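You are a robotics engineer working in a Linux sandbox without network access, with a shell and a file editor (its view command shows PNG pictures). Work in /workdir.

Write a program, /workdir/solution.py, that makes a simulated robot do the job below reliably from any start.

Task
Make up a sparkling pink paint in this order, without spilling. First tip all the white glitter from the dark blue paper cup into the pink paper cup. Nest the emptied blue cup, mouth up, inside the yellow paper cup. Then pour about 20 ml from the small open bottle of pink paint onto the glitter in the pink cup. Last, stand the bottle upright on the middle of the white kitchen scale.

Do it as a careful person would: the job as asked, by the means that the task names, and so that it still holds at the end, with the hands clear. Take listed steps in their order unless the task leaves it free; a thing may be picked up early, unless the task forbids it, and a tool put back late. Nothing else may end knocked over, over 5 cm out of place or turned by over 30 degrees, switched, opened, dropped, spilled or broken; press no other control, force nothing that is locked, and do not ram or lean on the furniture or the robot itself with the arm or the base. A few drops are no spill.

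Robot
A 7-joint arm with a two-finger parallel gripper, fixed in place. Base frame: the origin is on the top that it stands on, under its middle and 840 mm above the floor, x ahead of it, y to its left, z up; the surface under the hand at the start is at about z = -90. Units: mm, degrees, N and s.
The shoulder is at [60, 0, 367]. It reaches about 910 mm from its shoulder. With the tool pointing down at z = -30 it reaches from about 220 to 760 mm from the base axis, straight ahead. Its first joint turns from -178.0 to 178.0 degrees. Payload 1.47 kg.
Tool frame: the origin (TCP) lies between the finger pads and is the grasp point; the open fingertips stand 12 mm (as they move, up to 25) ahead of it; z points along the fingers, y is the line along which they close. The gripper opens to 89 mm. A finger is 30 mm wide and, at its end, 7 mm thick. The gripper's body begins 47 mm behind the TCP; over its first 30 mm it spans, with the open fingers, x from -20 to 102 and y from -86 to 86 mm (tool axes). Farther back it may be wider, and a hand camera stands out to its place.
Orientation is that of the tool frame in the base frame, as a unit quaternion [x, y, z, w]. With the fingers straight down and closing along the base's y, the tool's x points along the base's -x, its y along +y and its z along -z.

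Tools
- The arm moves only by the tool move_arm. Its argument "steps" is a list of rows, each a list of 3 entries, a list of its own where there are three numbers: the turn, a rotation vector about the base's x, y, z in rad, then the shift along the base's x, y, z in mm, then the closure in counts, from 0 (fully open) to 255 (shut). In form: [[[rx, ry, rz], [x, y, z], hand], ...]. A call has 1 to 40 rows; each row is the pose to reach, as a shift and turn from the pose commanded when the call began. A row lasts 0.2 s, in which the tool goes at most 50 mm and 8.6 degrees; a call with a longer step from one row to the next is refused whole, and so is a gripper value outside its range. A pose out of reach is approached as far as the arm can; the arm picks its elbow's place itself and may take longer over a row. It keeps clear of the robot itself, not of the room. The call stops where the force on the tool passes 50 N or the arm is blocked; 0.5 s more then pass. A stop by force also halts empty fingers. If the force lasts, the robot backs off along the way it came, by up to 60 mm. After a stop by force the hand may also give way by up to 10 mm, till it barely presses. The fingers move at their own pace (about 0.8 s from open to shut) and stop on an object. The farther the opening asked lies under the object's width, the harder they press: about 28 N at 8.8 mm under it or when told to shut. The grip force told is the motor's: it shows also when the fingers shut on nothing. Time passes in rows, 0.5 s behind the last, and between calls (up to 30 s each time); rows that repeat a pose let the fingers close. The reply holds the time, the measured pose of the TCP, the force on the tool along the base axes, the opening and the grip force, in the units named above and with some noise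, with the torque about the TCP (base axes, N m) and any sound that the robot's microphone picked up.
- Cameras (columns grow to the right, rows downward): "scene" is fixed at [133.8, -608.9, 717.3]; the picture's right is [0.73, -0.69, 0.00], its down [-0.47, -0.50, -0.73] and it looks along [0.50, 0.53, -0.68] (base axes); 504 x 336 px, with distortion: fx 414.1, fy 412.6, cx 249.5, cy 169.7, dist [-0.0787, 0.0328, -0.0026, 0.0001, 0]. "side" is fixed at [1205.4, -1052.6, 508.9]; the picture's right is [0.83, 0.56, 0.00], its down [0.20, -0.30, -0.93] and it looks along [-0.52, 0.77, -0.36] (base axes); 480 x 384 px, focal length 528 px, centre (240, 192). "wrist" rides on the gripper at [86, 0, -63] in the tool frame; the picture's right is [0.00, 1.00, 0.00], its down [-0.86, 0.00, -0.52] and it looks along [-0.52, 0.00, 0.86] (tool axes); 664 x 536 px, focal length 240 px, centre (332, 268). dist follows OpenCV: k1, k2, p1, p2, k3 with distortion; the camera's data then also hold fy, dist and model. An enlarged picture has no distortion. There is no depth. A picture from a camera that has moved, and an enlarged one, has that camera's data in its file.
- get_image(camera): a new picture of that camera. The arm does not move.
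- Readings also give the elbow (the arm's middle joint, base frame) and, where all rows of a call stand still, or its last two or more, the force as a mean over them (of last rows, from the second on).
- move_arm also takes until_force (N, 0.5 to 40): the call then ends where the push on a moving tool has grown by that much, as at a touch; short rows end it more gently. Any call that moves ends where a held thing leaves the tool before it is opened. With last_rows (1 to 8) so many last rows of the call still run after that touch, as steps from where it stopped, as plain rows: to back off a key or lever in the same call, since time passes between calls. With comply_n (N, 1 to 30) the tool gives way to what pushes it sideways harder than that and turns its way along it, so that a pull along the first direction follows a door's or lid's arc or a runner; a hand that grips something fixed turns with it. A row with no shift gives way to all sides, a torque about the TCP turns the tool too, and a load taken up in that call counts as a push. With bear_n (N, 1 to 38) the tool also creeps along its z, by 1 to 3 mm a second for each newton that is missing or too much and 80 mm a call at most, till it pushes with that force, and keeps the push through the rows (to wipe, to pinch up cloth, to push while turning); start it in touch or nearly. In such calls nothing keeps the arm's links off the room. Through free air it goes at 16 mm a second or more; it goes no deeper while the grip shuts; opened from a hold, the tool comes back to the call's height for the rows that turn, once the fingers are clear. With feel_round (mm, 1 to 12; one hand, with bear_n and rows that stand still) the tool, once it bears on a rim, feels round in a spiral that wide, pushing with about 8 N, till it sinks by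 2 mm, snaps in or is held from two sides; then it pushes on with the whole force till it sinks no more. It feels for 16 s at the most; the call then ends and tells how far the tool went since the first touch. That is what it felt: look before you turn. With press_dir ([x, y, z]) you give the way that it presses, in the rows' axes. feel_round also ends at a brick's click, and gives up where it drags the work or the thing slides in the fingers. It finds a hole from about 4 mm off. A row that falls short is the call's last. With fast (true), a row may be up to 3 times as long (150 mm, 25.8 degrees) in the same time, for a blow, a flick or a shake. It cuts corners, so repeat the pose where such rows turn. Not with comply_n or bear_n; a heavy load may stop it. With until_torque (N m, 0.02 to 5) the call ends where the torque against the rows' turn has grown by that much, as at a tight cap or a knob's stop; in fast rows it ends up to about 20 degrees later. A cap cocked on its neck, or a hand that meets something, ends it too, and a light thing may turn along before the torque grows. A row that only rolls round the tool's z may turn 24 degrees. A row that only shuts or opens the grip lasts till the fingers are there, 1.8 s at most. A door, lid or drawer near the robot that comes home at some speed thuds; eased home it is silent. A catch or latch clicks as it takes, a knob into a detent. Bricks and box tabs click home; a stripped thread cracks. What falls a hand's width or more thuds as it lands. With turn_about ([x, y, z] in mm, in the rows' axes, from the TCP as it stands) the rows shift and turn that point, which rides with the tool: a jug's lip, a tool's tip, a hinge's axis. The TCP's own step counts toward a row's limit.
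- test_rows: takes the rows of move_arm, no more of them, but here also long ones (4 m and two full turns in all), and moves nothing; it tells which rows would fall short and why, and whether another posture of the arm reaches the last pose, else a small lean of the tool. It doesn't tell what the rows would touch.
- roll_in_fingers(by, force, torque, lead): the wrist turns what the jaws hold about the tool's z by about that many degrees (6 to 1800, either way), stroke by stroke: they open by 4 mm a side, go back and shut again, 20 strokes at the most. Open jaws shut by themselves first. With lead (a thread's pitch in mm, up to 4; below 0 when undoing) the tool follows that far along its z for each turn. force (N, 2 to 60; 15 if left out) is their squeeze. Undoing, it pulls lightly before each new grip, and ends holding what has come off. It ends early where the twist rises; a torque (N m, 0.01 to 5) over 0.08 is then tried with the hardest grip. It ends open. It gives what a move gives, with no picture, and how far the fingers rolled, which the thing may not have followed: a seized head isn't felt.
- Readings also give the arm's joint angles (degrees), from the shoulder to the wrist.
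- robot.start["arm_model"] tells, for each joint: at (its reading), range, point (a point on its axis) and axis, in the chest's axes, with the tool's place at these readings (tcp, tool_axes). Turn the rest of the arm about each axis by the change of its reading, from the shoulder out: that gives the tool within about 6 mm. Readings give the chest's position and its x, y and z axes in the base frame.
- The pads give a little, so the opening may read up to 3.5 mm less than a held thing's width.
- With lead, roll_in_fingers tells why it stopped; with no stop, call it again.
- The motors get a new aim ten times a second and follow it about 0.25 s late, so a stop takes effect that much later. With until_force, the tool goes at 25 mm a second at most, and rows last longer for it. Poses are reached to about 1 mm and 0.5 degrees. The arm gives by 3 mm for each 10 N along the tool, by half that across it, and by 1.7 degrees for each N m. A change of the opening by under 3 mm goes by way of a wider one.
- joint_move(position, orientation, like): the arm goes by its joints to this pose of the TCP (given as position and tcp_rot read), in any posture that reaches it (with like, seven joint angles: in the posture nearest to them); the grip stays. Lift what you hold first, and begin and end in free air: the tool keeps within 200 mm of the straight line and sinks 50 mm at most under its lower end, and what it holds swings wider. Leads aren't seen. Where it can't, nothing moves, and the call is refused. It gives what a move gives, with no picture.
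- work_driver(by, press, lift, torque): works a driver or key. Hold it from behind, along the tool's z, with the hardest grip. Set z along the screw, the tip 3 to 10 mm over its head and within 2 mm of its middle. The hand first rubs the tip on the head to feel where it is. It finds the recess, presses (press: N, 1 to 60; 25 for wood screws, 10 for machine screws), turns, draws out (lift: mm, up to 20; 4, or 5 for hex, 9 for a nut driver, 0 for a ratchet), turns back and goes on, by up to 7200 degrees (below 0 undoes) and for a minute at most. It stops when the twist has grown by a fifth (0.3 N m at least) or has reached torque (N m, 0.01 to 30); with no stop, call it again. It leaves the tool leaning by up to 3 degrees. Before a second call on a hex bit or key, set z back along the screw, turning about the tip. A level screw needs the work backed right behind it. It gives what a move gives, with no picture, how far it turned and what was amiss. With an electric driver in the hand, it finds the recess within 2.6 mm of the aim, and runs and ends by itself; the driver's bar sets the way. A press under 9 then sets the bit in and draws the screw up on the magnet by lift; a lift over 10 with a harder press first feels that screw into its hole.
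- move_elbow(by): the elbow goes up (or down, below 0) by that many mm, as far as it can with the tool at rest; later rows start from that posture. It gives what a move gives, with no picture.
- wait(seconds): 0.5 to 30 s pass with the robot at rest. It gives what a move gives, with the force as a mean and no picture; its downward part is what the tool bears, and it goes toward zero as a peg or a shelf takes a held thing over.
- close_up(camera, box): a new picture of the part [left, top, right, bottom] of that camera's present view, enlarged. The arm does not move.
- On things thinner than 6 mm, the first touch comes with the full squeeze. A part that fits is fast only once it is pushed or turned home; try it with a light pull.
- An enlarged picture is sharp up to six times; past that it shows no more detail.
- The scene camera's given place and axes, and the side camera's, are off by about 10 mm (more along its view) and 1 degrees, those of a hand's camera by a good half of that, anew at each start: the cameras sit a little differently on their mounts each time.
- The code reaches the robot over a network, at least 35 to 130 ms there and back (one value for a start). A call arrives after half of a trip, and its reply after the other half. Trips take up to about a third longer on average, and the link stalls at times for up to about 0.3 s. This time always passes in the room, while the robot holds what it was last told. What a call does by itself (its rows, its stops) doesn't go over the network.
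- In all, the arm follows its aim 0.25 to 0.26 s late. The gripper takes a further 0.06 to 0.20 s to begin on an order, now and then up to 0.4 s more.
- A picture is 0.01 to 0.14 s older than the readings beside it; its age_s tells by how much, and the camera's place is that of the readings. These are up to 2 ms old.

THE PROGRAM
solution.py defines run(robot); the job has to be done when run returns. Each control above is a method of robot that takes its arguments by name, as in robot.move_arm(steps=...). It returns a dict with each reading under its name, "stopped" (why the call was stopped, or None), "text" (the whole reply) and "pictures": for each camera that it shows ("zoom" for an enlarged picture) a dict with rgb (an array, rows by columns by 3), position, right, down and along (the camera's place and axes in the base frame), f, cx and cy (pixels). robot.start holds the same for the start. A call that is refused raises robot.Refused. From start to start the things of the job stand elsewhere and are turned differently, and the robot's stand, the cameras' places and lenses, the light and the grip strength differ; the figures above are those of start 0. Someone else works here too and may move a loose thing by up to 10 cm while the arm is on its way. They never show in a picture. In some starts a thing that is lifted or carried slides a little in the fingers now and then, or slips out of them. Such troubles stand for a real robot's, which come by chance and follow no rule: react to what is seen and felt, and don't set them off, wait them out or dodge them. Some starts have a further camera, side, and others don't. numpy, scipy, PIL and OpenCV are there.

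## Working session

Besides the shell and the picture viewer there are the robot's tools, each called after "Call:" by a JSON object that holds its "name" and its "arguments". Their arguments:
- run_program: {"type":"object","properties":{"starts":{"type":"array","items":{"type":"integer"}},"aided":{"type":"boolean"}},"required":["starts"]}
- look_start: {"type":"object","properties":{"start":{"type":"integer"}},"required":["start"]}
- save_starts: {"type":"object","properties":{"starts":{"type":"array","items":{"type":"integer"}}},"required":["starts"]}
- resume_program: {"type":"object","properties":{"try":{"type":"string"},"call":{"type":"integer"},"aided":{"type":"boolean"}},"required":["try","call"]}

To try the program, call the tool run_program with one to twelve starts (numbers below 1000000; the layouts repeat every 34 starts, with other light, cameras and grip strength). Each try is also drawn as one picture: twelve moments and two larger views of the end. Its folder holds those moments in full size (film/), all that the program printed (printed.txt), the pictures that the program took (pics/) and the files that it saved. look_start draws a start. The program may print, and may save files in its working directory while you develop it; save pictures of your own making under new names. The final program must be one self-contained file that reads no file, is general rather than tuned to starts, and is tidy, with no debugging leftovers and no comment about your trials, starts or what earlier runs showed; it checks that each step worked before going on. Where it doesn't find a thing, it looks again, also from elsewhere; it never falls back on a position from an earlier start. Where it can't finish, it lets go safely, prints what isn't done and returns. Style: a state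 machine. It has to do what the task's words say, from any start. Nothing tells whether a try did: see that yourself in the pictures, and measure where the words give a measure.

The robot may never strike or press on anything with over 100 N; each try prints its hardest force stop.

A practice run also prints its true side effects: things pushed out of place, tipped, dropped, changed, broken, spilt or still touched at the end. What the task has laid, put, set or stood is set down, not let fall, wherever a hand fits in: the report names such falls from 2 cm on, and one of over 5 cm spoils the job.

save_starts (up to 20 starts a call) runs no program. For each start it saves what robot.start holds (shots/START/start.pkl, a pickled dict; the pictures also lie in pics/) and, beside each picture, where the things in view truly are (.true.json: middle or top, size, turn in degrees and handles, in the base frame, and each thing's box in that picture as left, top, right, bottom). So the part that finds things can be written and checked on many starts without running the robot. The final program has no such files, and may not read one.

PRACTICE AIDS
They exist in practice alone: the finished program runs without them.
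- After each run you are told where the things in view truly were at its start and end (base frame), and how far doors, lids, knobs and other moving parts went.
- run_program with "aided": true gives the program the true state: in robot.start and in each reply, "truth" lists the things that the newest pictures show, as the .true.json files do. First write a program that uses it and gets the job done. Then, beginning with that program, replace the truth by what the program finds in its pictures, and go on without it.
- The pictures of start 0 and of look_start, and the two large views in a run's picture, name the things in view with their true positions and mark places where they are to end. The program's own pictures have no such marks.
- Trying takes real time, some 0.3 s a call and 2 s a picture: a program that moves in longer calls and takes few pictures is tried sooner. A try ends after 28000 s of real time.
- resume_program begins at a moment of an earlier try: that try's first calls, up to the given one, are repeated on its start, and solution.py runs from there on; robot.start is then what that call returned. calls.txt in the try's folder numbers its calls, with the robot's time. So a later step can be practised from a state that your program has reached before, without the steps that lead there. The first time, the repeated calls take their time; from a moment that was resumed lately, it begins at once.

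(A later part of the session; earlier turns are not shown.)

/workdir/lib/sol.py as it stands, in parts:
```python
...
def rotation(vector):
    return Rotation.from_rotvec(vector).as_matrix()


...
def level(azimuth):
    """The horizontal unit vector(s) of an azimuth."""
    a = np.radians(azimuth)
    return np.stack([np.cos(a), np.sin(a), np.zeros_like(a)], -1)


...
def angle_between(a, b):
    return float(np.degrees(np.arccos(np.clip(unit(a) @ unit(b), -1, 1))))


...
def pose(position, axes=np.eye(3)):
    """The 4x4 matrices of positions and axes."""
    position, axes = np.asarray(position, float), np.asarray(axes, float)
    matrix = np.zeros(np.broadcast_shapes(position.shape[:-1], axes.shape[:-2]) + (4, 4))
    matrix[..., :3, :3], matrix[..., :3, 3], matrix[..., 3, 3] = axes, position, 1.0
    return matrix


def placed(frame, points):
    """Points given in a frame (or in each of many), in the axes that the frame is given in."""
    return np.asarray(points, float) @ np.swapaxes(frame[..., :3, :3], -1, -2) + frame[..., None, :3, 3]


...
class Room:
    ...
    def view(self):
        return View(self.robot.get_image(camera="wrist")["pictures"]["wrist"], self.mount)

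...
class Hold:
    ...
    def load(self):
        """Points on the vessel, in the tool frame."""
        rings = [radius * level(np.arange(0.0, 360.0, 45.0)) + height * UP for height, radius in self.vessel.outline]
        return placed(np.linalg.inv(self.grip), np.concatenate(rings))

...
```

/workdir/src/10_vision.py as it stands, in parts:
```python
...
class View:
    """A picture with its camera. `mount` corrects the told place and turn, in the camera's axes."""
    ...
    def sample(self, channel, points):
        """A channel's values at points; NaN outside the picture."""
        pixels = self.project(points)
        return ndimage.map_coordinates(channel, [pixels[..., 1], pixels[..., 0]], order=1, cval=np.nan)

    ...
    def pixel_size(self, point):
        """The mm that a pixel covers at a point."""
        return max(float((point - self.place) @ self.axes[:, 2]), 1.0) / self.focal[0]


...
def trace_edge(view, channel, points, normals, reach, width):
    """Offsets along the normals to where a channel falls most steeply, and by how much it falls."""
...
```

```bash
cd /workdir; cat > tools/t_hand2.py <<'EOF'
import sys,pickle,time,os; sys.path.insert(0,'/workdir/lib')
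import numpy as np, sol as S, cv2
from scipy.spatial.transform import Rotation as R
from scipy.optimize import least_squares
np.set_printoptions(precision=1,suppress=True,linewidth=200)
ev=lambda k,d: eval(os.environ.get(k,d))
RINGS={'blue':(71,.14,ev('RC',"((70.5,29.9,'red',-0.15),(4.7,22.7,'red',0.15))")),'bottle':(88,0,ev('RB',"((88,9.3,'red',-0.08),(88,10.5,'chroma',12),(65,17,'chroma',12))"))}
PRIOR=np.array(ev('PRIOR','[5,2,2.5,8,.04]')); W=ev('W','1')
def slid(frame,top,v):
    v=np.asarray(v,float)
    return frame@S.pose(v[...,:3]+top*S.UP,S.rotation(np.radians(v[...,3,None])*[0,1,0]))@S.pose(-top*S.UP)
def fit(view,frame,name):
    top,oval,rings=RINGS[name]; out=S.level(np.arange(0,360,7.5))
    G=np.stack(np.meshgrid(np.arange(-12,12.1,1),[0.],np.arange(-12,12.1,3),np.arange(-21,21.1,1.5)),-1).reshape(-1,4); frames=slid(frame,top,G); s=0
    for h,r,ch,c in rings:
        a,b=(view.sample(getattr(view,ch),S.placed(frames,(r+d)*out[::2]*[1,1-oval,0]+h*S.UP)) for d in(-1.,1.))
        s=s+np.tanh(np.nan_to_num(a-b)/c/2).mean(-1)
    s=s-0.01*np.sum((G/PRIOR[:4])**2,1); res=[]
    for v in(np.r_[G[s.argmax()],0],np.zeros(5)):
      for reach in ev('REACH','(2.0,1.2,0.8)'):
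        fr=slid(frame,top,v[:4]); found=[]
        for h,r,ch,c in rings:
            pts=S.placed(fr,r*out*[1,1-oval-v[4]*(oval>0),0]+h*S.UP); nor=out@fr[:3,:3].T; px=view.pixel_size(pts.mean(0))
            off,st=S.trace_edge(view,np.sign(c)*getattr(view,ch),pts,nor,reach*px/.3,2.0*px)
            found.append((pts+off[:,None]*nor)[st>abs(c)])
        def misfit(v):
            inv=np.linalg.inv(slid(frame,top,v[:4])); eye=S.placed(inv,[view.place])[0]; res=[]
            for (h,r,*_),pts in zip(rings,found):
                ray=S.placed(inv,pts)-eye; q=(eye+ray*((h-eye[2])/ray[:,2:]))[:,:2]
                res.append((np.linalg.norm(q/[1,1-oval-v[4]*(oval>0)],axis=1)-r)/(eye[2]-h)*240)
            return res
        v=least_squares(lambda v:np.r_[np.concatenate(misfit(v)),v/PRIOR*W],v,loss='cauchy',f_scale=.7,x_scale=PRIOR).x
      sh=np.array([np.exp(-(m/1.2)**2).sum()/48 for m in misfit(v)])
      res.append((sh.sum()-ev('PEN','.03')*np.sum((v/PRIOR)**2),v,sh,slid(frame,top,v[:4])))
    return max(res,key=lambda r:r[0])[1:]
if __name__=='__main__':
  which=sys.argv[1]; E=[]; verbose=os.environ.get('V')
  for run in sys.argv[2:]:
    P=pickle.load(open(f'runs/{run}/pics.pkl','rb')); o=[]
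    for p in P:
        if not p['grip'] or p['cam']!='wrist' or not p['truth'] or p['grip'][0]!=which: continue
        name,grip=p['grip']; view=S.View(p['pic'],p['mount']); view.red=np.log(view.rgb[...,0]+10); view.chroma=view.rgb@[1,-2,1.]
        L=p['last']; ves=S.pose(L['position'],R.from_quat(L['tcp_rot']).as_matrix())@np.linalg.inv(grip)
        t0=time.time(); v,s,fr=fit(view,ves,name)
        mid=S.placed(fr,[[0,0,35.5 if name=='blue' else 44]])[0]
        T=[t for t in p['truth'] if t['name']==('paper cup' if name=='blue' else 'paint bottle')]
        t=min(T,key=lambda t:np.linalg.norm(t['centre']-mid))
        o.append(f"{p['n']}:{v[0]:.1f},{v[2]:.0f},{v[3]:.1f}({t['tilt']:.0f})s"+''.join(str(min(9,int(x*10))) for x in s))
        E.append([*(t['centre']-mid)@ves[:3,:3],t['tilt']-S.angle_between(fr[:3,2],S.UP),t['tilt'],*s])
    if verbose: print(run[4:],*o)
  E=np.array(E)
  for m in(E[:,4]<20,E[:,4]>=20): print('mean',E[m,:4].mean(0),'sd',E[m,:4].std(0),'max',np.abs(E[m,:4]).max(0),'min share',E[m,5:].min(0)*100,E[m,5:].sum(1).min())
EOF
for w in blue bottle; do V=1 python3 tools/t_hand2.py $w 020_start{1,2,3,4,7,9} 011_start{0,5,6} 019_start{6,40,74}; done
```

```text
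start1 28:2.1,-3,-0.5(1)s65 30:1.9,-3,-0.3(0)s67 33:2.2,-3,-0.0(60)s66 36:2.1,-3,0.2(130)s65 39:2.0,-3,-0.2(1)s67 41:0.9,1,-0.9(1)s39 43:1.2,1,-0.8(1)s47
start2 28:1.5,-4,-0.8(0)s56 30:1.1,-3,-0.7(0)s57 33:-0.3,-1,-1.4(60)s55 36:0.0,-1,-1.0(130)s55 39:1.2,-4,-0.3(0)s58 41:-0.5,-1,-1.3(0)s49 43:0.9,-4,-0.5(1)s57
start3 28:2.1,1,0.6(0)s37 30:-0.2,0,-1.2(0)s36 33:0.5,1,-2.0(60)s53 36:1.2,-1,-0.5(130)s45 38:1.8,-1,0.3(0)s29 40:1.8,-2,0.4(0)s39 42:0.2,1,-1.5(0)s49
start4 28:0.7,0,-0.5(0)s47 30:-0.6,3,-1.5(0)s56 33:0.4,3,-4.3(60)s53 36:0.1,3,-0.5(130)s53 39:1.9,-1,0.4(0)s47 41:-0.5,2,-1.7(0)s48 43:0.4,-1,-0.9(0)s49
start7 28:0.4,-1,-1.5(0)s36 30:1.7,1,-0.0(0)s27 33:3.1,2,-0.3(60)s45 36:0.7,-1,-2.1(129)s37 38:1.0,-0,-2.3(2)s37 40:1.2,0,-1.9(2)s29 42:0.4,0,-2.9(2)s38
start9 28:2.1,1,-0.7(0)s36 30:1.0,3,-1.0(0)s47 33:1.1,4,-0.5(60)s53 36:0.7,3,-0.5(130)s54 39:1.5,3,-0.5(0)s48 41:-0.1,5,-1.4(0)s56 43:0.0,4,-0.9(0)s54
start0 28:0.3,-2,-0.4(1)s85 30:-0.2,-3,-0.7(1)s86 33:-0.7,1,-1.6(59)s63 36:1.1,-4,-0.2(129)s84 39:0.6,-3,-0.6(1)s86 41:0.8,-2,-0.5(1)s49 43:0.9,-2,-0.5(1)s85
start5 28:1.3,-1,0.0(0)s45 30:0.9,1,-0.1(0)s38 33:-1.4,4,-3.5(59)s53 36:-0.5,3,-0.1(126)s52 39:0.3,3,-5.2(7)s47 41:0.2,3,-5.6(7)s48 43:-0.2,3,-6.0(7)s49
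start6 28:1.5,-2,-0.6(0)s76 30:0.6,1,-1.2(0)s58 33:2.1,-2,-0.8(60)s75 36:-0.0,1,-1.2(130)s38 39:1.0,-2,-0.3(0)s76 41:-0.9,1,-1.1(0)s58 43:1.0,-2,-0.2(0)s76
start6
start40
start74
mean [-0.2 -0.2  0.4 -0.3] sd [0.9 0.7 2.8 0.8] max [2.6 1.5 6.1 1.8] min share [26.6 46.8] 0.9999709826792647
mean [-0.  -0.6 -0.3  0.6] sd [1.  0.7 2.9 1.5] max [1.9 2.  5.2 4.1] min share [35.7 26.3] 0.8544433410378578
start1 68:0.2,-0,1.2(0)s877 70:-0.4,0,1.2(0)s838 73:-0.1,0,1.3(55)s637 76:-0.3,-1,0.6(55)s567 80:0.1,-0,1.5(0)s547 83:-0.7,-0,0.9(0)s787 85:-0.6,-0,1.1(0)s777
start2 68:1.3,-1,1.0(0)s758 70:1.4,-1,1.1(0)s659 73:0.1,-2,0.2(55)s647 76:-0.0,-3,0.4(55)s457 80:1.3,-1,1.2(0)s448 83:0.6,-2,0.6(0)s777 85:1.0,-2,0.7(0)s766
start3 67:0.4,0,1.1(0)s657 69:0.0,-0,1.1(0)s836 72:1.3,-0,0.9(55)s646 75:1.0,-0,0.8(55)s566 79:0.9,0,2.1(0)s647 82:-0.3,-1,0.9(0)s766 84:-0.1,0,1.7(0)s647
start4 68:0.2,0,0.5(0)s769 70:-0.7,-1,-0.2(0)s659 73:-0.1,-0,-0.0(55)s969 76:0.5,-0,0.2(55)s678 80:-0.6,-1,0.1(0)s559 83:-0.7,-1,0.3(0)s677 85:-0.1,-1,0.1(0)s588
start7 67:-0.4,1,0.6(0)s867 69:0.4,0,0.7(0)s837 72:0.3,0,1.4(54)s636 75:-0.0,-0,0.4(55)s566 79:0.2,-0,0.7(0)s657 82:0.2,-1,0.1(0)s775 84:0.0,-1,4.2(4)s867
start9 68:0.8,-0,1.0(0)s887 70:0.3,-1,0.7(0)s766 73:0.0,-0,0.8(55)s876 76:0.2,-0,1.0(55)s676 80:0.0,-1,0.4(0)s765 83:-0.5,-1,0.8(0)s575 85:-0.9,-1,1.2(0)s685
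start0 68:0.6,-0,1.4(0)s865 70:0.6,-0,1.2(0)s876 73:0.3,-1,1.0(55)s766 76:-0.3,-1,0.6(55)s765 80:0.1,-0,0.5(0)s865 83:0.3,-2,0.9(0)s875 85:0.7,-1,0.8(0)s774
start5 68:0.2,-0,0.2(0)s469 70:0.6,-1,0.3(0)s348 73:-0.3,-1,0.0(55)s359 76:-0.3,-1,0.2(55)s458 80:-0.2,-1,-0.1(0)s458 83:0.7,-1,-0.1(0)s978 85:0.1,-1,0.0(0)s568
start6 68:0.8,1,1.0(0)s767 70:0.2,0,0.7(0)s967 73:0.2,1,2.3(55)s737 76:-0.3,0,0.5(55)s547 80:0.4,1,1.3(0)s657 83:-0.5,0,0.9(0)s777 85:-0.2,0,1.3(0)s676
start6 31:0.6,-0,0.9(0)s766 33:0.1,-1,0.5(0)s966 36:0.5,0,0.7(55)s847 39:0.6,-0,0.8(55)s557 43:0.4,-1,0.7(0)s656 46:-0.3,-0,0.6(0)s776 48:-0.1,-0,0.9(0)s776
start40 31:0.6,0,0.9(0)s768 33:-0.3,-1,0.3(0)s857 36:-0.7,-1,0.5(55)s837 39:-0.4,-1,0.7(55)s557 43:0.6,-0,0.4(1)s647 46:-0.2,-1,0.1(1)s646 54:-0.1,-1,0.2(1)s757 57:0.5,-1,0.4(0)s987 59:1.0,-0,0.4(1)s777
start74 31:0.1,-1,-0.0(0)s659 33:-0.3,-1,-0.4(0)s687 35:-1.1,-2,-0.5(0)s578
mean [ 0.3 -0.1  0.1 -0.7] sd [0.8 0.7 1.  0.6] max [1.9 1.6 3.  1.9] min share [39.6 32.8 49.2] 1.7331920371798364
mean [ 0.2 -0.3  0.2 -0.7] sd [0.7 0.8 1.2 0.6] max [1.4 2.1 3.4 2.2] min share [36.9 33.8 54.4] 1.6876834625677584
```

```bash
cd /workdir; ls; ls src tools lib; wc -l src/*; cat src/00_head.py src/10_vision.py
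```

```text
lib
pics
runs
shots
solution.py
src
start0
tools
view
lib:
__pycache__
dev.py
sol.py
spy.py

src:
00_head.py
10_vision.py
15_room.py
20_arm.py
30_routes.py
40_job.py

tools:
build.sh
dev_solution.py
exp_grip3.py
mosaic.py
ov2.py
overview.py
rect.py
sheet.py
t1.py
t_bot.py
t_bs.py
t_cal.py
t_cal2.py
t_crop.py
t_dbg.py
t_first.py
t_geo.py
t_grip.py
t_hand.py
t_hand2.py
t_level.py
t_level2.py
t_list.py
t_oval.py
t_over.py
t_plan.py
t_ring.py
t_slide.py
t_vis.py
t_why.py
  154 src/00_head.py
  351 src/10_vision.py
   77 src/15_room.py
  160 src/20_arm.py
  118 src/30_routes.py
  220 src/40_job.py
 1080 total
"""Sparkling pink paint: tip the glitter, nest the cups, pour the paint, stand the bottle on the scale.

The hand camera finds the things and is calibrated on the cups' rims. Each motion is chosen by
simulating the arm along many candidate paths. A state machine runs the steps and checks each one.
Units are mm, degrees, N and s; angles of joints and rotation vectors are in radians.
"""
import itertools
from dataclasses import astuple, dataclass
from enum import Enum, auto

import cv2
import numpy as np
from scipy import ndimage
from scipy.optimize import least_squares
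from scipy.spatial.transform import Rotation

UP = np.array([0.0, 0.0, 1.0])
TABLE_Z = -90.0            # first guess; the camera refines it
SHOULDER = np.array([60.0, 0.0, 367.0])
WORK_RANGE = 950.0         # things farther from the shoulder's axis are not part of the job
SEARCH_RANGE = 550.0       # how far round the camera a picture is searched
MOVE_RANGE = 140.0         # how far from its last place a thing is looked for

CUP_HEIGHT = 71.0
CUP_RADIUS = 32.3
RIM_HEIGHT = 70.5          # centre line of the white rolled rim
RIM_RADIUS = 31.1
FLOOR_HEIGHT = 5.0         # a cup's inner floor
FLOOR_RADIUS = 21.5
WALL_SLOPE = 0.11          # growth of the inner radius with height
NESTED_RISE = 23.5         # how far a nested cup stands above the outer one

BOTTLE_HEIGHT = 88.0
BOTTLE_RADIUS = 17.0
NECK_RADIUS = 10.5
BOTTLE_PROFILE = ([0.0, 65.0, 75.0, 88.0], [17.0, 17.0, 10.5, 10.5])   # heights, radii
BOTTLE_LABEL = ((5.0, 17.0), (28.0, 53.0))                             # heights of its white bands

SCALE_SIZE = (170.0, 220.0)
SCALE_HEIGHT = 18.0
PAN_OFFSET = 18.0          # from the scale's middle to its pan's, away from the display

WALL_GAP = 28.0            # free room beyond the table's edge on the wall's side
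STAND_GAP = 45.0           # free room between the table and the robot's stand
STAND_TOP = 35.0           # the stand with what lies on it
ROBOT_BASE = ((200.0, 100.0), (70.0, 450.0))   # radius and height of the base plate and the column

MAX_ROWS = 40
OPEN = 0
CAMERA = np.array([86.0, 0.0, -63.0])          # in the tool frame
SIGHT_LINES = (([-0.25, 0.0, 0.97], 0.0), ([-0.3, 0.5, 0.95], 0.7), ([-0.3, -0.5, 0.95], 0.7))   # with dislikes
APPROACH = 70.0            # the last look at a thing is from this far back
LIFT = 120.0               # a vessel is carried this high
LOOK_DISTANCE = 200.0
NEST_RELEASE = 34.0        # the held cup is let go this far above the outer one, just before the fingers touch
PITCHES = (30.0, 36.0, 42.0, 48.0, 55.0)
OVERVIEWS = ((0, 0, 70, 480, 300), (-12, 20, 55, 470, 200), (5, -30, 70, 470, 200),   # swing, turn, pitch, reach, z
             (0, 0, 85, 560, 380), (-25, 0, 60, 450, 300), (8, 15, 60, 450, 300), (0, 0, 45, 560, 150))

CUPS = ("blue", "pink", "yellow")
THINGS = CUPS + ("bottle", "scale")


# ----------------------------------------------------------------------------- geometry

def unit(v):
    v = np.asarray(v, float)
    return v / np.linalg.norm(v, axis=-1, keepdims=True)


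def rotation(vector):
    return Rotation.from_rotvec(vector).as_matrix()


def rotation_vector(matrix):
    return Rotation.from_matrix(matrix).as_rotvec()


def level(azimuth):
    """The horizontal unit vector(s) of an azimuth."""
    a = np.radians(azimuth)
    return np.stack([np.cos(a), np.sin(a), np.zeros_like(a)], -1)


def azimuth_of(v):
    return np.degrees(np.arctan2(v[..., 1], v[..., 0]))


def bearing(xy):
    """The azimuth of a place as seen from the shoulder."""
    return float(azimuth_of(np.asarray(xy)[:2] - SHOULDER[:2]))


def at_height(xy, z):
    xy = np.asarray(xy, float)[..., :2]
    return np.concatenate([xy, np.full(xy.shape[:-1] + (1,), float(z))], -1)


def angle_between(a, b):
    return float(np.degrees(np.arccos(np.clip(unit(a) @ unit(b), -1, 1))))


def tool_axes(heading, pitch):
    """The tool's axes with the fingers pointing `pitch` under the horizontal, the camera on top."""
    ahead, p = level(heading), np.radians(pitch)
    z = ahead * np.cos(p) - UP * np.sin(p)
    x = ahead * np.sin(p) + UP * np.cos(p)
    return np.column_stack([x, np.cross(z, x), z])


def pose(position, axes=np.eye(3)):
    """The 4x4 matrices of positions and axes."""
    position, axes = np.asarray(position, float), np.asarray(axes, float)
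    matrix = np.zeros(np.broadcast_shapes(position.shape[:-1], axes.shape[:-2]) + (4, 4))
    matrix[..., :3, :3], matrix[..., :3, 3], matrix[..., 3, 3] = axes, position, 1.0
    return matrix


def placed(frame, points):
    """Points given in a frame (or in each of many), in the axes that the frame is given in."""
    return np.asarray(points, float) @ np.swapaxes(frame[..., :3, :3], -1, -2) + frame[..., None, :3, 3]


def shifted(frame, by):
    return pose(frame[..., :3, 3] + by, frame[..., :3, :3])


def yawed(degrees):
    return rotation(np.radians(degrees)[..., None] * UP)


def standing(foot, heading):
    """The pose of an upright vessel: its origin is the middle of its foot, and z is its axis."""
    return pose(foot, yawed(np.float64(heading)))


def between(start, end, step, turn):
    """Poses after `start` up to `end`, at most `step` and `turn` apart, on an arc round the shoulder."""
    a, b = start[..., :3, 3] - SHOULDER, end[..., :3, 3] - SHOULDER
    swing = (azimuth_of(b) - azimuth_of(a) + 180.0) % 360.0 - 180.0
    b = np.einsum("...ij,...j->...i", yawed(-swing), b)
    twist = rotation_vector(end[..., :3, :3] @ np.swapaxes(start[..., :3, :3], -1, -2))
    outer = np.maximum(np.linalg.norm(a[..., :2], axis=-1), np.linalg.norm(b[..., :2], axis=-1))
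    length = np.hypot(np.linalg.norm(b - a, axis=-1), np.radians(swing) * outer)
    count = int(np.ceil(max(length.max() / step, np.degrees(np.linalg.norm(twist, axis=-1)).max() / turn, 1)))
    return [pose(SHOULDER + np.einsum("...ij,...j->...i", yawed(swing * t), a + (b - a) * t),
                 rotation(twist * t) @ start[..., :3, :3]) for t in np.arange(1, count + 1) / count]


def along_route(start, route, step, turn):
    """The poses from `start` through a list of waypoints."""
    return [point for a, b in zip([start, *route], route) for point in between(a, b, step, turn)]


# ----------------------------------------------------------------------------- pictures

class View:
    """A picture with its camera. `mount` corrects the told place and turn, in the camera's axes."""

    def __init__(self, picture, mount=np.zeros(6)):
        self.rgb = np.asarray(picture["rgb"], np.float32)
        self.told_place = np.array(picture["position"], float)
        u, _, vt = np.linalg.svd(np.column_stack([picture[k] for k in ("right", "down", "along")]))
        self.told_axes = u @ vt
        self.focal = np.array([picture["f"], picture.get("fy", picture["f"])], float)
        self.centre = np.array([picture["cx"], picture["cy"]], float) - 0.5
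        self.dist = picture.get("dist")
        self.set_mount(mount)
        red, green, blue = np.moveaxis(self.rgb, -1, 0)
        total = red + green + blue + 20.0
        self.whiteness = np.log(self.rgb.min(-1) + 25.0)
        self.warmth = (red - blue) / total
        self.pinkness = (red + blue - 2 * green) / total

    def set_mount(self, mount):
        self.place = self.told_place + self.told_axes @ mount[:3]
        self.axes = self.told_axes @ rotation(mount[3:6])

    def project(self, points):
        """Pixels of points; far outside the picture for those that the camera cannot see."""
        local = (np.asarray(points, float) - self.place) @ self.axes
        xy = local[..., :2] / np.maximum(local[..., 2:], 1e-3)
        if self.dist is not None:
            k1, k2, p1, p2, k3 = self.dist[:5]
            x, y = np.moveaxis(np.clip(xy, -1.3, 1.3), -1, 0)
            r2 = x * x + y * y
            gain = 1 + r2 * (k1 + r2 * (k2 + r2 * k3))
            xy = np.stack([x * gain + 2 * p1 * x * y + p2 * (r2 + 2 * x * x),
                           y * gain + 2 * p2 * x * y + p1 * (r2 + 2 * y * y)], -1)
        return np.clip(xy * self.focal + self.centre, -1e4, 1e4)

    def cast(self, pixels, z):
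        """Where the rays through undistorted pixels meet the height z."""
        xy = (pixels - self.centre) / self.focal
        rays = np.concatenate([xy, np.ones_like(xy[..., :1])], -1) @ self.axes.T
        return self.place + rays * ((z - self.place[2]) / rays[..., 2:])

    def sample(self, channel, points):
        """A channel's values at points; NaN outside the picture."""
        pixels = self.project(points)
        return ndimage.map_coordinates(channel, [pixels[..., 1], pixels[..., 0]], order=1, cval=np.nan)

    def colour(self, points):
        return np.stack([self.sample(self.rgb[..., k], points) for k in range(3)], -1)

    def pixel_size(self, point):
        """The mm that a pixel covers at a point."""
        return max(float((point - self.place) @ self.axes[:, 2]), 1.0) / self.focal[0]


def grid(centre, half, step, z):
    """A square of points at height z, indexed [x, y]."""
    offsets = np.arange(-round(half / step), round(half / step) + 1) * step
    return at_height(np.stack(np.meshgrid(offsets, offsets, indexing="ij"), -1) + np.asarray(centre)[:2], z)


def in_work_range(points):
    return np.linalg.norm(points[..., :2] - SHOULDER[:2], axis=-1) < WORK_RANGE


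def peaks(score, threshold, spacing, limit=12):
    """Indices of the highest local maxima."""
    found = np.argwhere((score == ndimage.maximum_filter(score, spacing)) & (score > threshold))
    return sorted(map(tuple, found), key=lambda index: -score[index])[:limit]


def best_along(response, offsets):
    """For each row of responses: the offset of its maximum, interpolated, and its strength."""
    response = np.nan_to_num(response, nan=-9.0)
    k = response[:, 1:-1].argmax(1) + 1
    before, top, after = (response[np.arange(len(k)), k + d] for d in (-1, 0, 1))
    shift = np.clip((after - before) / np.maximum(2 * (2 * top - before - after), 1e-9), -1, 1)
    strength = np.where((top >= before) & (top >= after) & (np.minimum(before, after) > -9), top, 0.0)
    return offsets[k] + shift * (offsets[1] - offsets[0]), strength


def trace_line(view, points, normals, reach, width):
    """Offsets along the normals to a thin white line near each point, and its contrast there."""
    step = width / 8
    offsets = np.arange(-round(reach / step) - 8, round(reach / step) + 9) * step
    values = view.sample(view.whiteness, points[:, None] + offsets[:, None] * normals[:, None])
    values = ndimage.gaussian_filter1d(values, 2.0, axis=1, truncate=2.0)
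    before, middle, after = values[:, :-16], values[:, 8:-8], values[:, 16:]
    offset, _ = best_along(middle - (before + after) / 2, offsets[8:-8])
    k = np.abs(offsets[8:-8] - offset[:, None]).argmin(1)
    return offset, np.nan_to_num((middle - np.maximum(before, after))[np.arange(len(k)), k])


def trace_edge(view, channel, points, normals, reach, width):
    """Offsets along the normals to where a channel falls most steeply, and by how much it falls."""
    step = width / 4
    offsets = np.arange(-round(reach / step) - 4, round(reach / step) + 5) * step
    values = view.sample(channel, points[:, None] + offsets[:, None] * normals[:, None])
    values = ndimage.gaussian_filter1d(values, 2.0, axis=1, truncate=2.0)
    offset, strength = best_along(values[:, 2:-6] - values[:, 6:-2], offsets[4:-4])
    return offset, 2 * strength


# ----------------------------------------------------------------------------- finding the cups

@dataclass
class Rim:
    """A cup's rim in one view."""
    view: View
    centre: np.ndarray
    radius: float
    pixels: np.ndarray
    pixel_size: float
    share: float


def rim_misfit(points, centre, radius, oval):
    """How far points lie outside a slightly oval rim."""
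    offset = points[:, :2] - centre
    angle = 2 * np.arctan2(offset[:, 1], offset[:, 0])
    return np.linalg.norm(offset, axis=1) - radius - oval[0] * np.cos(angle) - oval[1] * np.sin(angle)


def fit_rim(view, guess, z):
    """The white rim near a guess, at height z, or None."""
    outward = level(np.arange(0.0, 360.0, 5.0))
    fit = np.array([guess[0], guess[1], RIM_RADIUS, 0.0, 0.0])
    size = view.pixel_size(at_height(guess, z))
    for reach in (5.0, 3.0):
        points = at_height(fit, z) + fit[2] * outward
        offset, contrast = trace_line(view, points, outward, reach, max(2.4, 2.0 * size))
        points = (points + offset[:, None] * outward)[contrast > 0.05]
        if len(points) < 25:
            return None
        fit = least_squares(lambda v: np.r_[rim_misfit(points, v[:2], v[2], v[3:]), 0.1 * v[3:]], fit,
                            loss="soft_l1", f_scale=0.3).x
    points = points[np.abs(rim_misfit(points, fit[:2], fit[2], fit[3:])) < max(0.6, 0.4 * size)]
    if len(points) < 36 or abs(fit[2] - RIM_RADIUS) > 3.5:
        return None
    return Rim(view, fit[:2], fit[2], view.project(points), size, len(points) / len(outward))


def cup_colour(rim, z):
    """The name of a cup, by the inner wall that faces the camera."""
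    away = azimuth_of(at_height(rim.centre, z) - rim.view.place)
    outward = level(away + np.arange(-70.0, 71.0, 10.0))
    wall = np.concatenate([at_height(rim.centre, z - depth) + (RIM_RADIUS - 1.6 - WALL_SLOPE * depth) * outward
                           for depth in (12.0, 18.0, 24.0, 30.0)])
    colours = rim.view.colour(wall)
    colours = colours[np.isfinite(colours).all(1)]
    if len(colours) < 10:
        return None
    red, green, blue = np.median(colours, 0) + 1.0
    if red < 0.92 * green and blue > 0.75 * green:
        return "blue"
    if red > 1.2 * green and blue > 0.82 * green:
        return "pink"
    if 0.98 * green < red < 1.42 * green and blue < 0.66 * green:
        return "yellow"
    return None


def find_cups(view, centre, half, z):
    """The cups whose rims lie at height z in a square round `centre`: {name: Rim}."""
    step, pad = 1.5, 26
    points = grid(centre, half + pad * step, step, z)
    image = ndimage.gaussian_filter(view.sample(view.whiteness, points), 0.6, truncate=2.0).astype(np.float32)
    count = len(image) - 2 * pad
    score = np.zeros((count, count), np.float32)
    for direction in level(np.arange(0.0, 360.0, 10.0))[:, :2]:
        corners = [np.round(direction * (RIM_RADIUS + d) / step).astype(int) + pad for d in (-4.5, 0.0, 4.5)]
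        inside, line, outside = (image[i:i + count, j:j + count] for i, j in corners)
        score += np.clip(np.nan_to_num(line - np.maximum(inside, outside)), -0.05, 0.15) / (36 * 0.15)
    points = points[pad:-pad, pad:-pad]
    cups = {}
    for index in peaks(score * in_work_range(points), 0.25, 21):
        rim = fit_rim(view, points[index], z)
        name = rim and cup_colour(rim, z)
        if name and (name not in cups or rim.share > cups[name].share):
            cups[name] = rim
    return cups


def calibrate(rims, table_z):
    """The hand camera's mount and the table's height that make the rims agree between views.

    `rims` is a list of (name, Rim). A cup whose views disagree has been moved meanwhile: each of
    its views then gets a place of its own.
    """
    prior = np.array([7.0, 7.0, 14.0, 0.015, 0.015, 0.015, 1.0])
    keys = [name for name, _ in rims]
    while True:
        names = sorted(set(keys))

        def misfits(v):
            for key, (_, rim) in zip(keys, rims):
                rim.view.set_mount(v)
                cup = v[7:].reshape(-1, 4)[names.index(key)]
                points = rim.view.cast(rim.pixels, table_z + v[6] + RIM_HEIGHT)
                yield rim_misfit(points, cup[:2], RIM_RADIUS, cup[2:]) / rim.pixel_size

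        start = np.concatenate([np.zeros(7)] + [[*rims[keys.index(name)][1].centre, 0, 0] for name in names])
        fit = least_squares(lambda v: np.concatenate([*misfits(v), v[:7] / prior]), start, loss="soft_l1",
                            f_scale=0.7, x_scale=np.r_[prior, [5.0] * (4 * len(names))]).x
        errors = [np.sqrt(np.mean(m ** 2)) for m in misfits(fit)]
        shared = [k for k, key in enumerate(keys) if keys.count(key) > 1 and errors[k] > 1.0]
        if not shared:
            return fit[:6], table_z + fit[6]
        moved = keys[max(shared, key=lambda k: errors[k])]
        keys = [f"{key}{k}" if key == moved else key for k, key in enumerate(keys)]


# ----------------------------------------------------------------------------- finding the rest

def draw_bottle(view, foot, points):
    """The standing bottle's pink parts as the camera sees them, drawn on a level grid."""
    image = np.zeros(points.shape[:2], np.float32)
    step = points[1, 0, 0] - points[0, 0, 0]
    discs = [(height, np.interp(height, *BOTTLE_PROFILE), 1 - 0.85 * any(a < height <= b for a, b in BOTTLE_LABEL))
             for height in np.arange(0.0, BOTTLE_HEIGHT + 1, 2.0)]
    for height, radius, pink in discs + [(BOTTLE_HEIGHT, NECK_RADIUS - 1.5, 0.7)]:
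        gain = (view.place[2] - points[0, 0, 2]) / (view.place[2] - foot[2] - height)
        centre = view.place[:2] + (foot[:2] - view.place[:2]) * gain
        cover = np.clip((radius * gain - np.linalg.norm(points[..., :2] - centre, axis=-1)) / step + 0.5, 0, 1)
        image += cover * (pink - image)
    return image


def fit_bottle(view, guess, foot_z):
    """The place of a standing bottle near a guess, and how well it matches."""
    place, match = np.array(guess[:2], float), 0.0
    for step, slack in ((1.5, 10), (0.7, 5)):
        points = grid(place, 42.0 + slack * step, step, foot_z + 70.0)
        image = np.clip(np.nan_to_num(view.sample(view.pinkness, points)), 0.02, 0.32).astype(np.float32)
        model = draw_bottle(view, at_height(place, foot_z), points[slack:-slack, slack:-slack])
        score = cv2.matchTemplate(image, model, cv2.TM_CCOEFF_NORMED)
        i, j = np.unravel_index(score.argmax(), score.shape)
        place += best_along(np.stack([score[:, j], score[i]]), np.arange(-slack, slack + 1) * step)[0]
        match = float(score.max())
    return place, match


def find_bottle(view, centre, half, foot_z):
    """The place of the upright bottle in a square round `centre`, or None."""
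    points = grid(centre, half, 2.0, foot_z + 70.0)
    pink = ndimage.gaussian_filter(np.nan_to_num(view.sample(view.pinkness, points)), 4.0)
    fits = [fit_bottle(view, points[index], foot_z) for index in peaks(pink * in_work_range(points), 0.12, 15, 5)]
    place, match = max(fits, key=lambda fit: fit[1], default=(None, 0.0))
    return place if match > 0.8 else None


def scale_outline(pose, z):
    """Points on the straight parts of the scale's edge, and their outward normals."""
    points, normals = [], []
    for side in range(4):
        normal, along = level(pose[2] + 90.0 * side), level(pose[2] + 90.0 * (side + 1))
        depth, width = SCALE_SIZE[side % 2] / 2, SCALE_SIZE[1 - side % 2] / 2 - 20
        points.append(at_height(pose, z) + depth * normal + np.linspace(-width, width, 16)[:, None] * along)
        normals.append(np.tile(normal, (16, 1)))
    return np.concatenate(points), np.concatenate(normals)


def fit_scale(view, pose, z):
    """The scale's (x, y, turn) near a guess, its display toward its own -y; or None."""
    pose = np.array(pose, float)
    for reach in (14.0, 5.0):
        points, normals = scale_outline(pose, z)
        width = max(2.5, 2.0 * view.pixel_size(at_height(pose, z)))
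        offset, fall = trace_edge(view, view.whiteness, points, normals, reach, width)
        seen, found = fall > 0.2, points + offset[:, None] * normals

        def misfit(v):
            model, outward = scale_outline(v, z)
            return np.sum((found - model) * outward, 1)

        if seen.sum() < 28:
            return None
        pose = least_squares(lambda v: misfit(v)[seen], pose, loss="cauchy", f_scale=2.0).x
    sides = (seen & (np.abs(misfit(pose)) < 4.0)).reshape(4, 16).sum(1)
    if np.sort(sides)[1] < 5 or sides.sum() < 32:
        return None
    patch = np.stack(np.meshgrid(np.arange(-22.0, 23.0, 3.0), np.arange(77.0, 96.0, 2.0)), -1).reshape(-1, 2)
    green = []
    for end in (-1, 1):
        points = at_height(pose, z) + patch @ np.array([level(pose[2]), end * level(pose[2] + 90.0)])
        green.append(np.median(np.nan_to_num(-view.sample(view.pinkness, points))))
    if abs(green[0] - green[1]) < 0.02:
        return None
    return pose + [0.0, 0.0, 180.0 * (green[1] > green[0])]


def find_scale(view, centre, half, z):
    """The scale's (x, y, turn) in a square round `centre`, or None."""
    step = 5.0
    points = grid(centre, half + 140.0, step, z)
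    white = (view.sample(view.warmth, points) < 0.1) & (view.sample(view.whiteness, points) > np.log(85.0))
    image = np.where(np.isnan(view.sample(view.warmth, points)), 0.35, white).astype(np.float32)
    offsets = grid([0.0, 0.0], 160.0, step, 0.0)
    turns, scores = np.arange(0.0, 180.0, 7.5), []
    for turn in turns:
        beyond = np.maximum(np.abs(offsets @ level(turn)) - SCALE_SIZE[0] / 2,
                            np.abs(offsets @ level(turn + 90.0)) - SCALE_SIZE[1] / 2)
        inside, around = beyond < 0, (beyond >= 0) & (beyond < 20)
        scores.append(cv2.filter2D(image, -1, (inside / inside.sum() - around / around.sum()).astype(np.float32)))
    score = np.max(scores, 0) * in_work_range(points)
    for index in peaks(score, 0.45, 15, 4):
        pose = fit_scale(view, [*points[index][:2], turns[np.argmax(scores, 0)[index]]], z)
        if pose is not None:
            return pose
    return None


@dataclass
class Table:
    """The table's axes and edges: the robot stands before `near`, and a wall runs along `left`."""
    heading: float
    near: float
    left: float
    right: float


def find_table(view, things, z):
    """The edges of the wooden table on which the things stand, or None."""
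    centre = np.mean(things, 0)
    points = grid(centre, 750.0, 4.0, z)
    warmth = view.sample(view.warmth, points)
    wood = np.nanmedian(np.sort(np.nan_to_num(warmth[125:250, 125:250]), axis=None)[-4000:])
    mask = ndimage.gaussian_filter(np.clip((warmth / wood - 0.55) / 0.3, 0, 1), 1.0, truncate=2.0)
    slope = np.nan_to_num(np.stack(np.gradient(mask), -1))
    strong = np.linalg.norm(slope, axis=-1) > 0.04
    places, outward = points[strong][:, :2], -slope[strong]
    bins = np.arange(100.0, 800.0, 4.0)

    def edge(heading, sign):
        """The strongest straight edge toward `heading`: beyond the things (1) or before them (-1)."""
        normal = level(heading)[:2]
        facing = sign * outward @ normal
        votes = np.histogram(places @ normal, bins, weights=facing * (np.abs(unit(outward) @ normal) > 0.9))[0]
        votes = ndimage.gaussian_filter1d(votes, 1.0) * (sign * bins[1:] > np.max(sign * things[:, :2] @ normal))
        return votes.max(), bins[votes.argmax()] + 2.0

    edges = {heading: (edge(heading, -1), edge(heading + 90.0, 1), edge(heading - 90.0, 1))
             for heading in bearing(centre) + np.arange(-60.0, 75.0, 1.0)}
    heading = max(edges, key=lambda h: sum(votes for votes, _ in edges[h]))
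    near, left, right = edges[heading]
    if min(near[0], left[0], right[0]) < 4.0:
        return None
    return Table(heading, near[1], left[1], -right[1])
```

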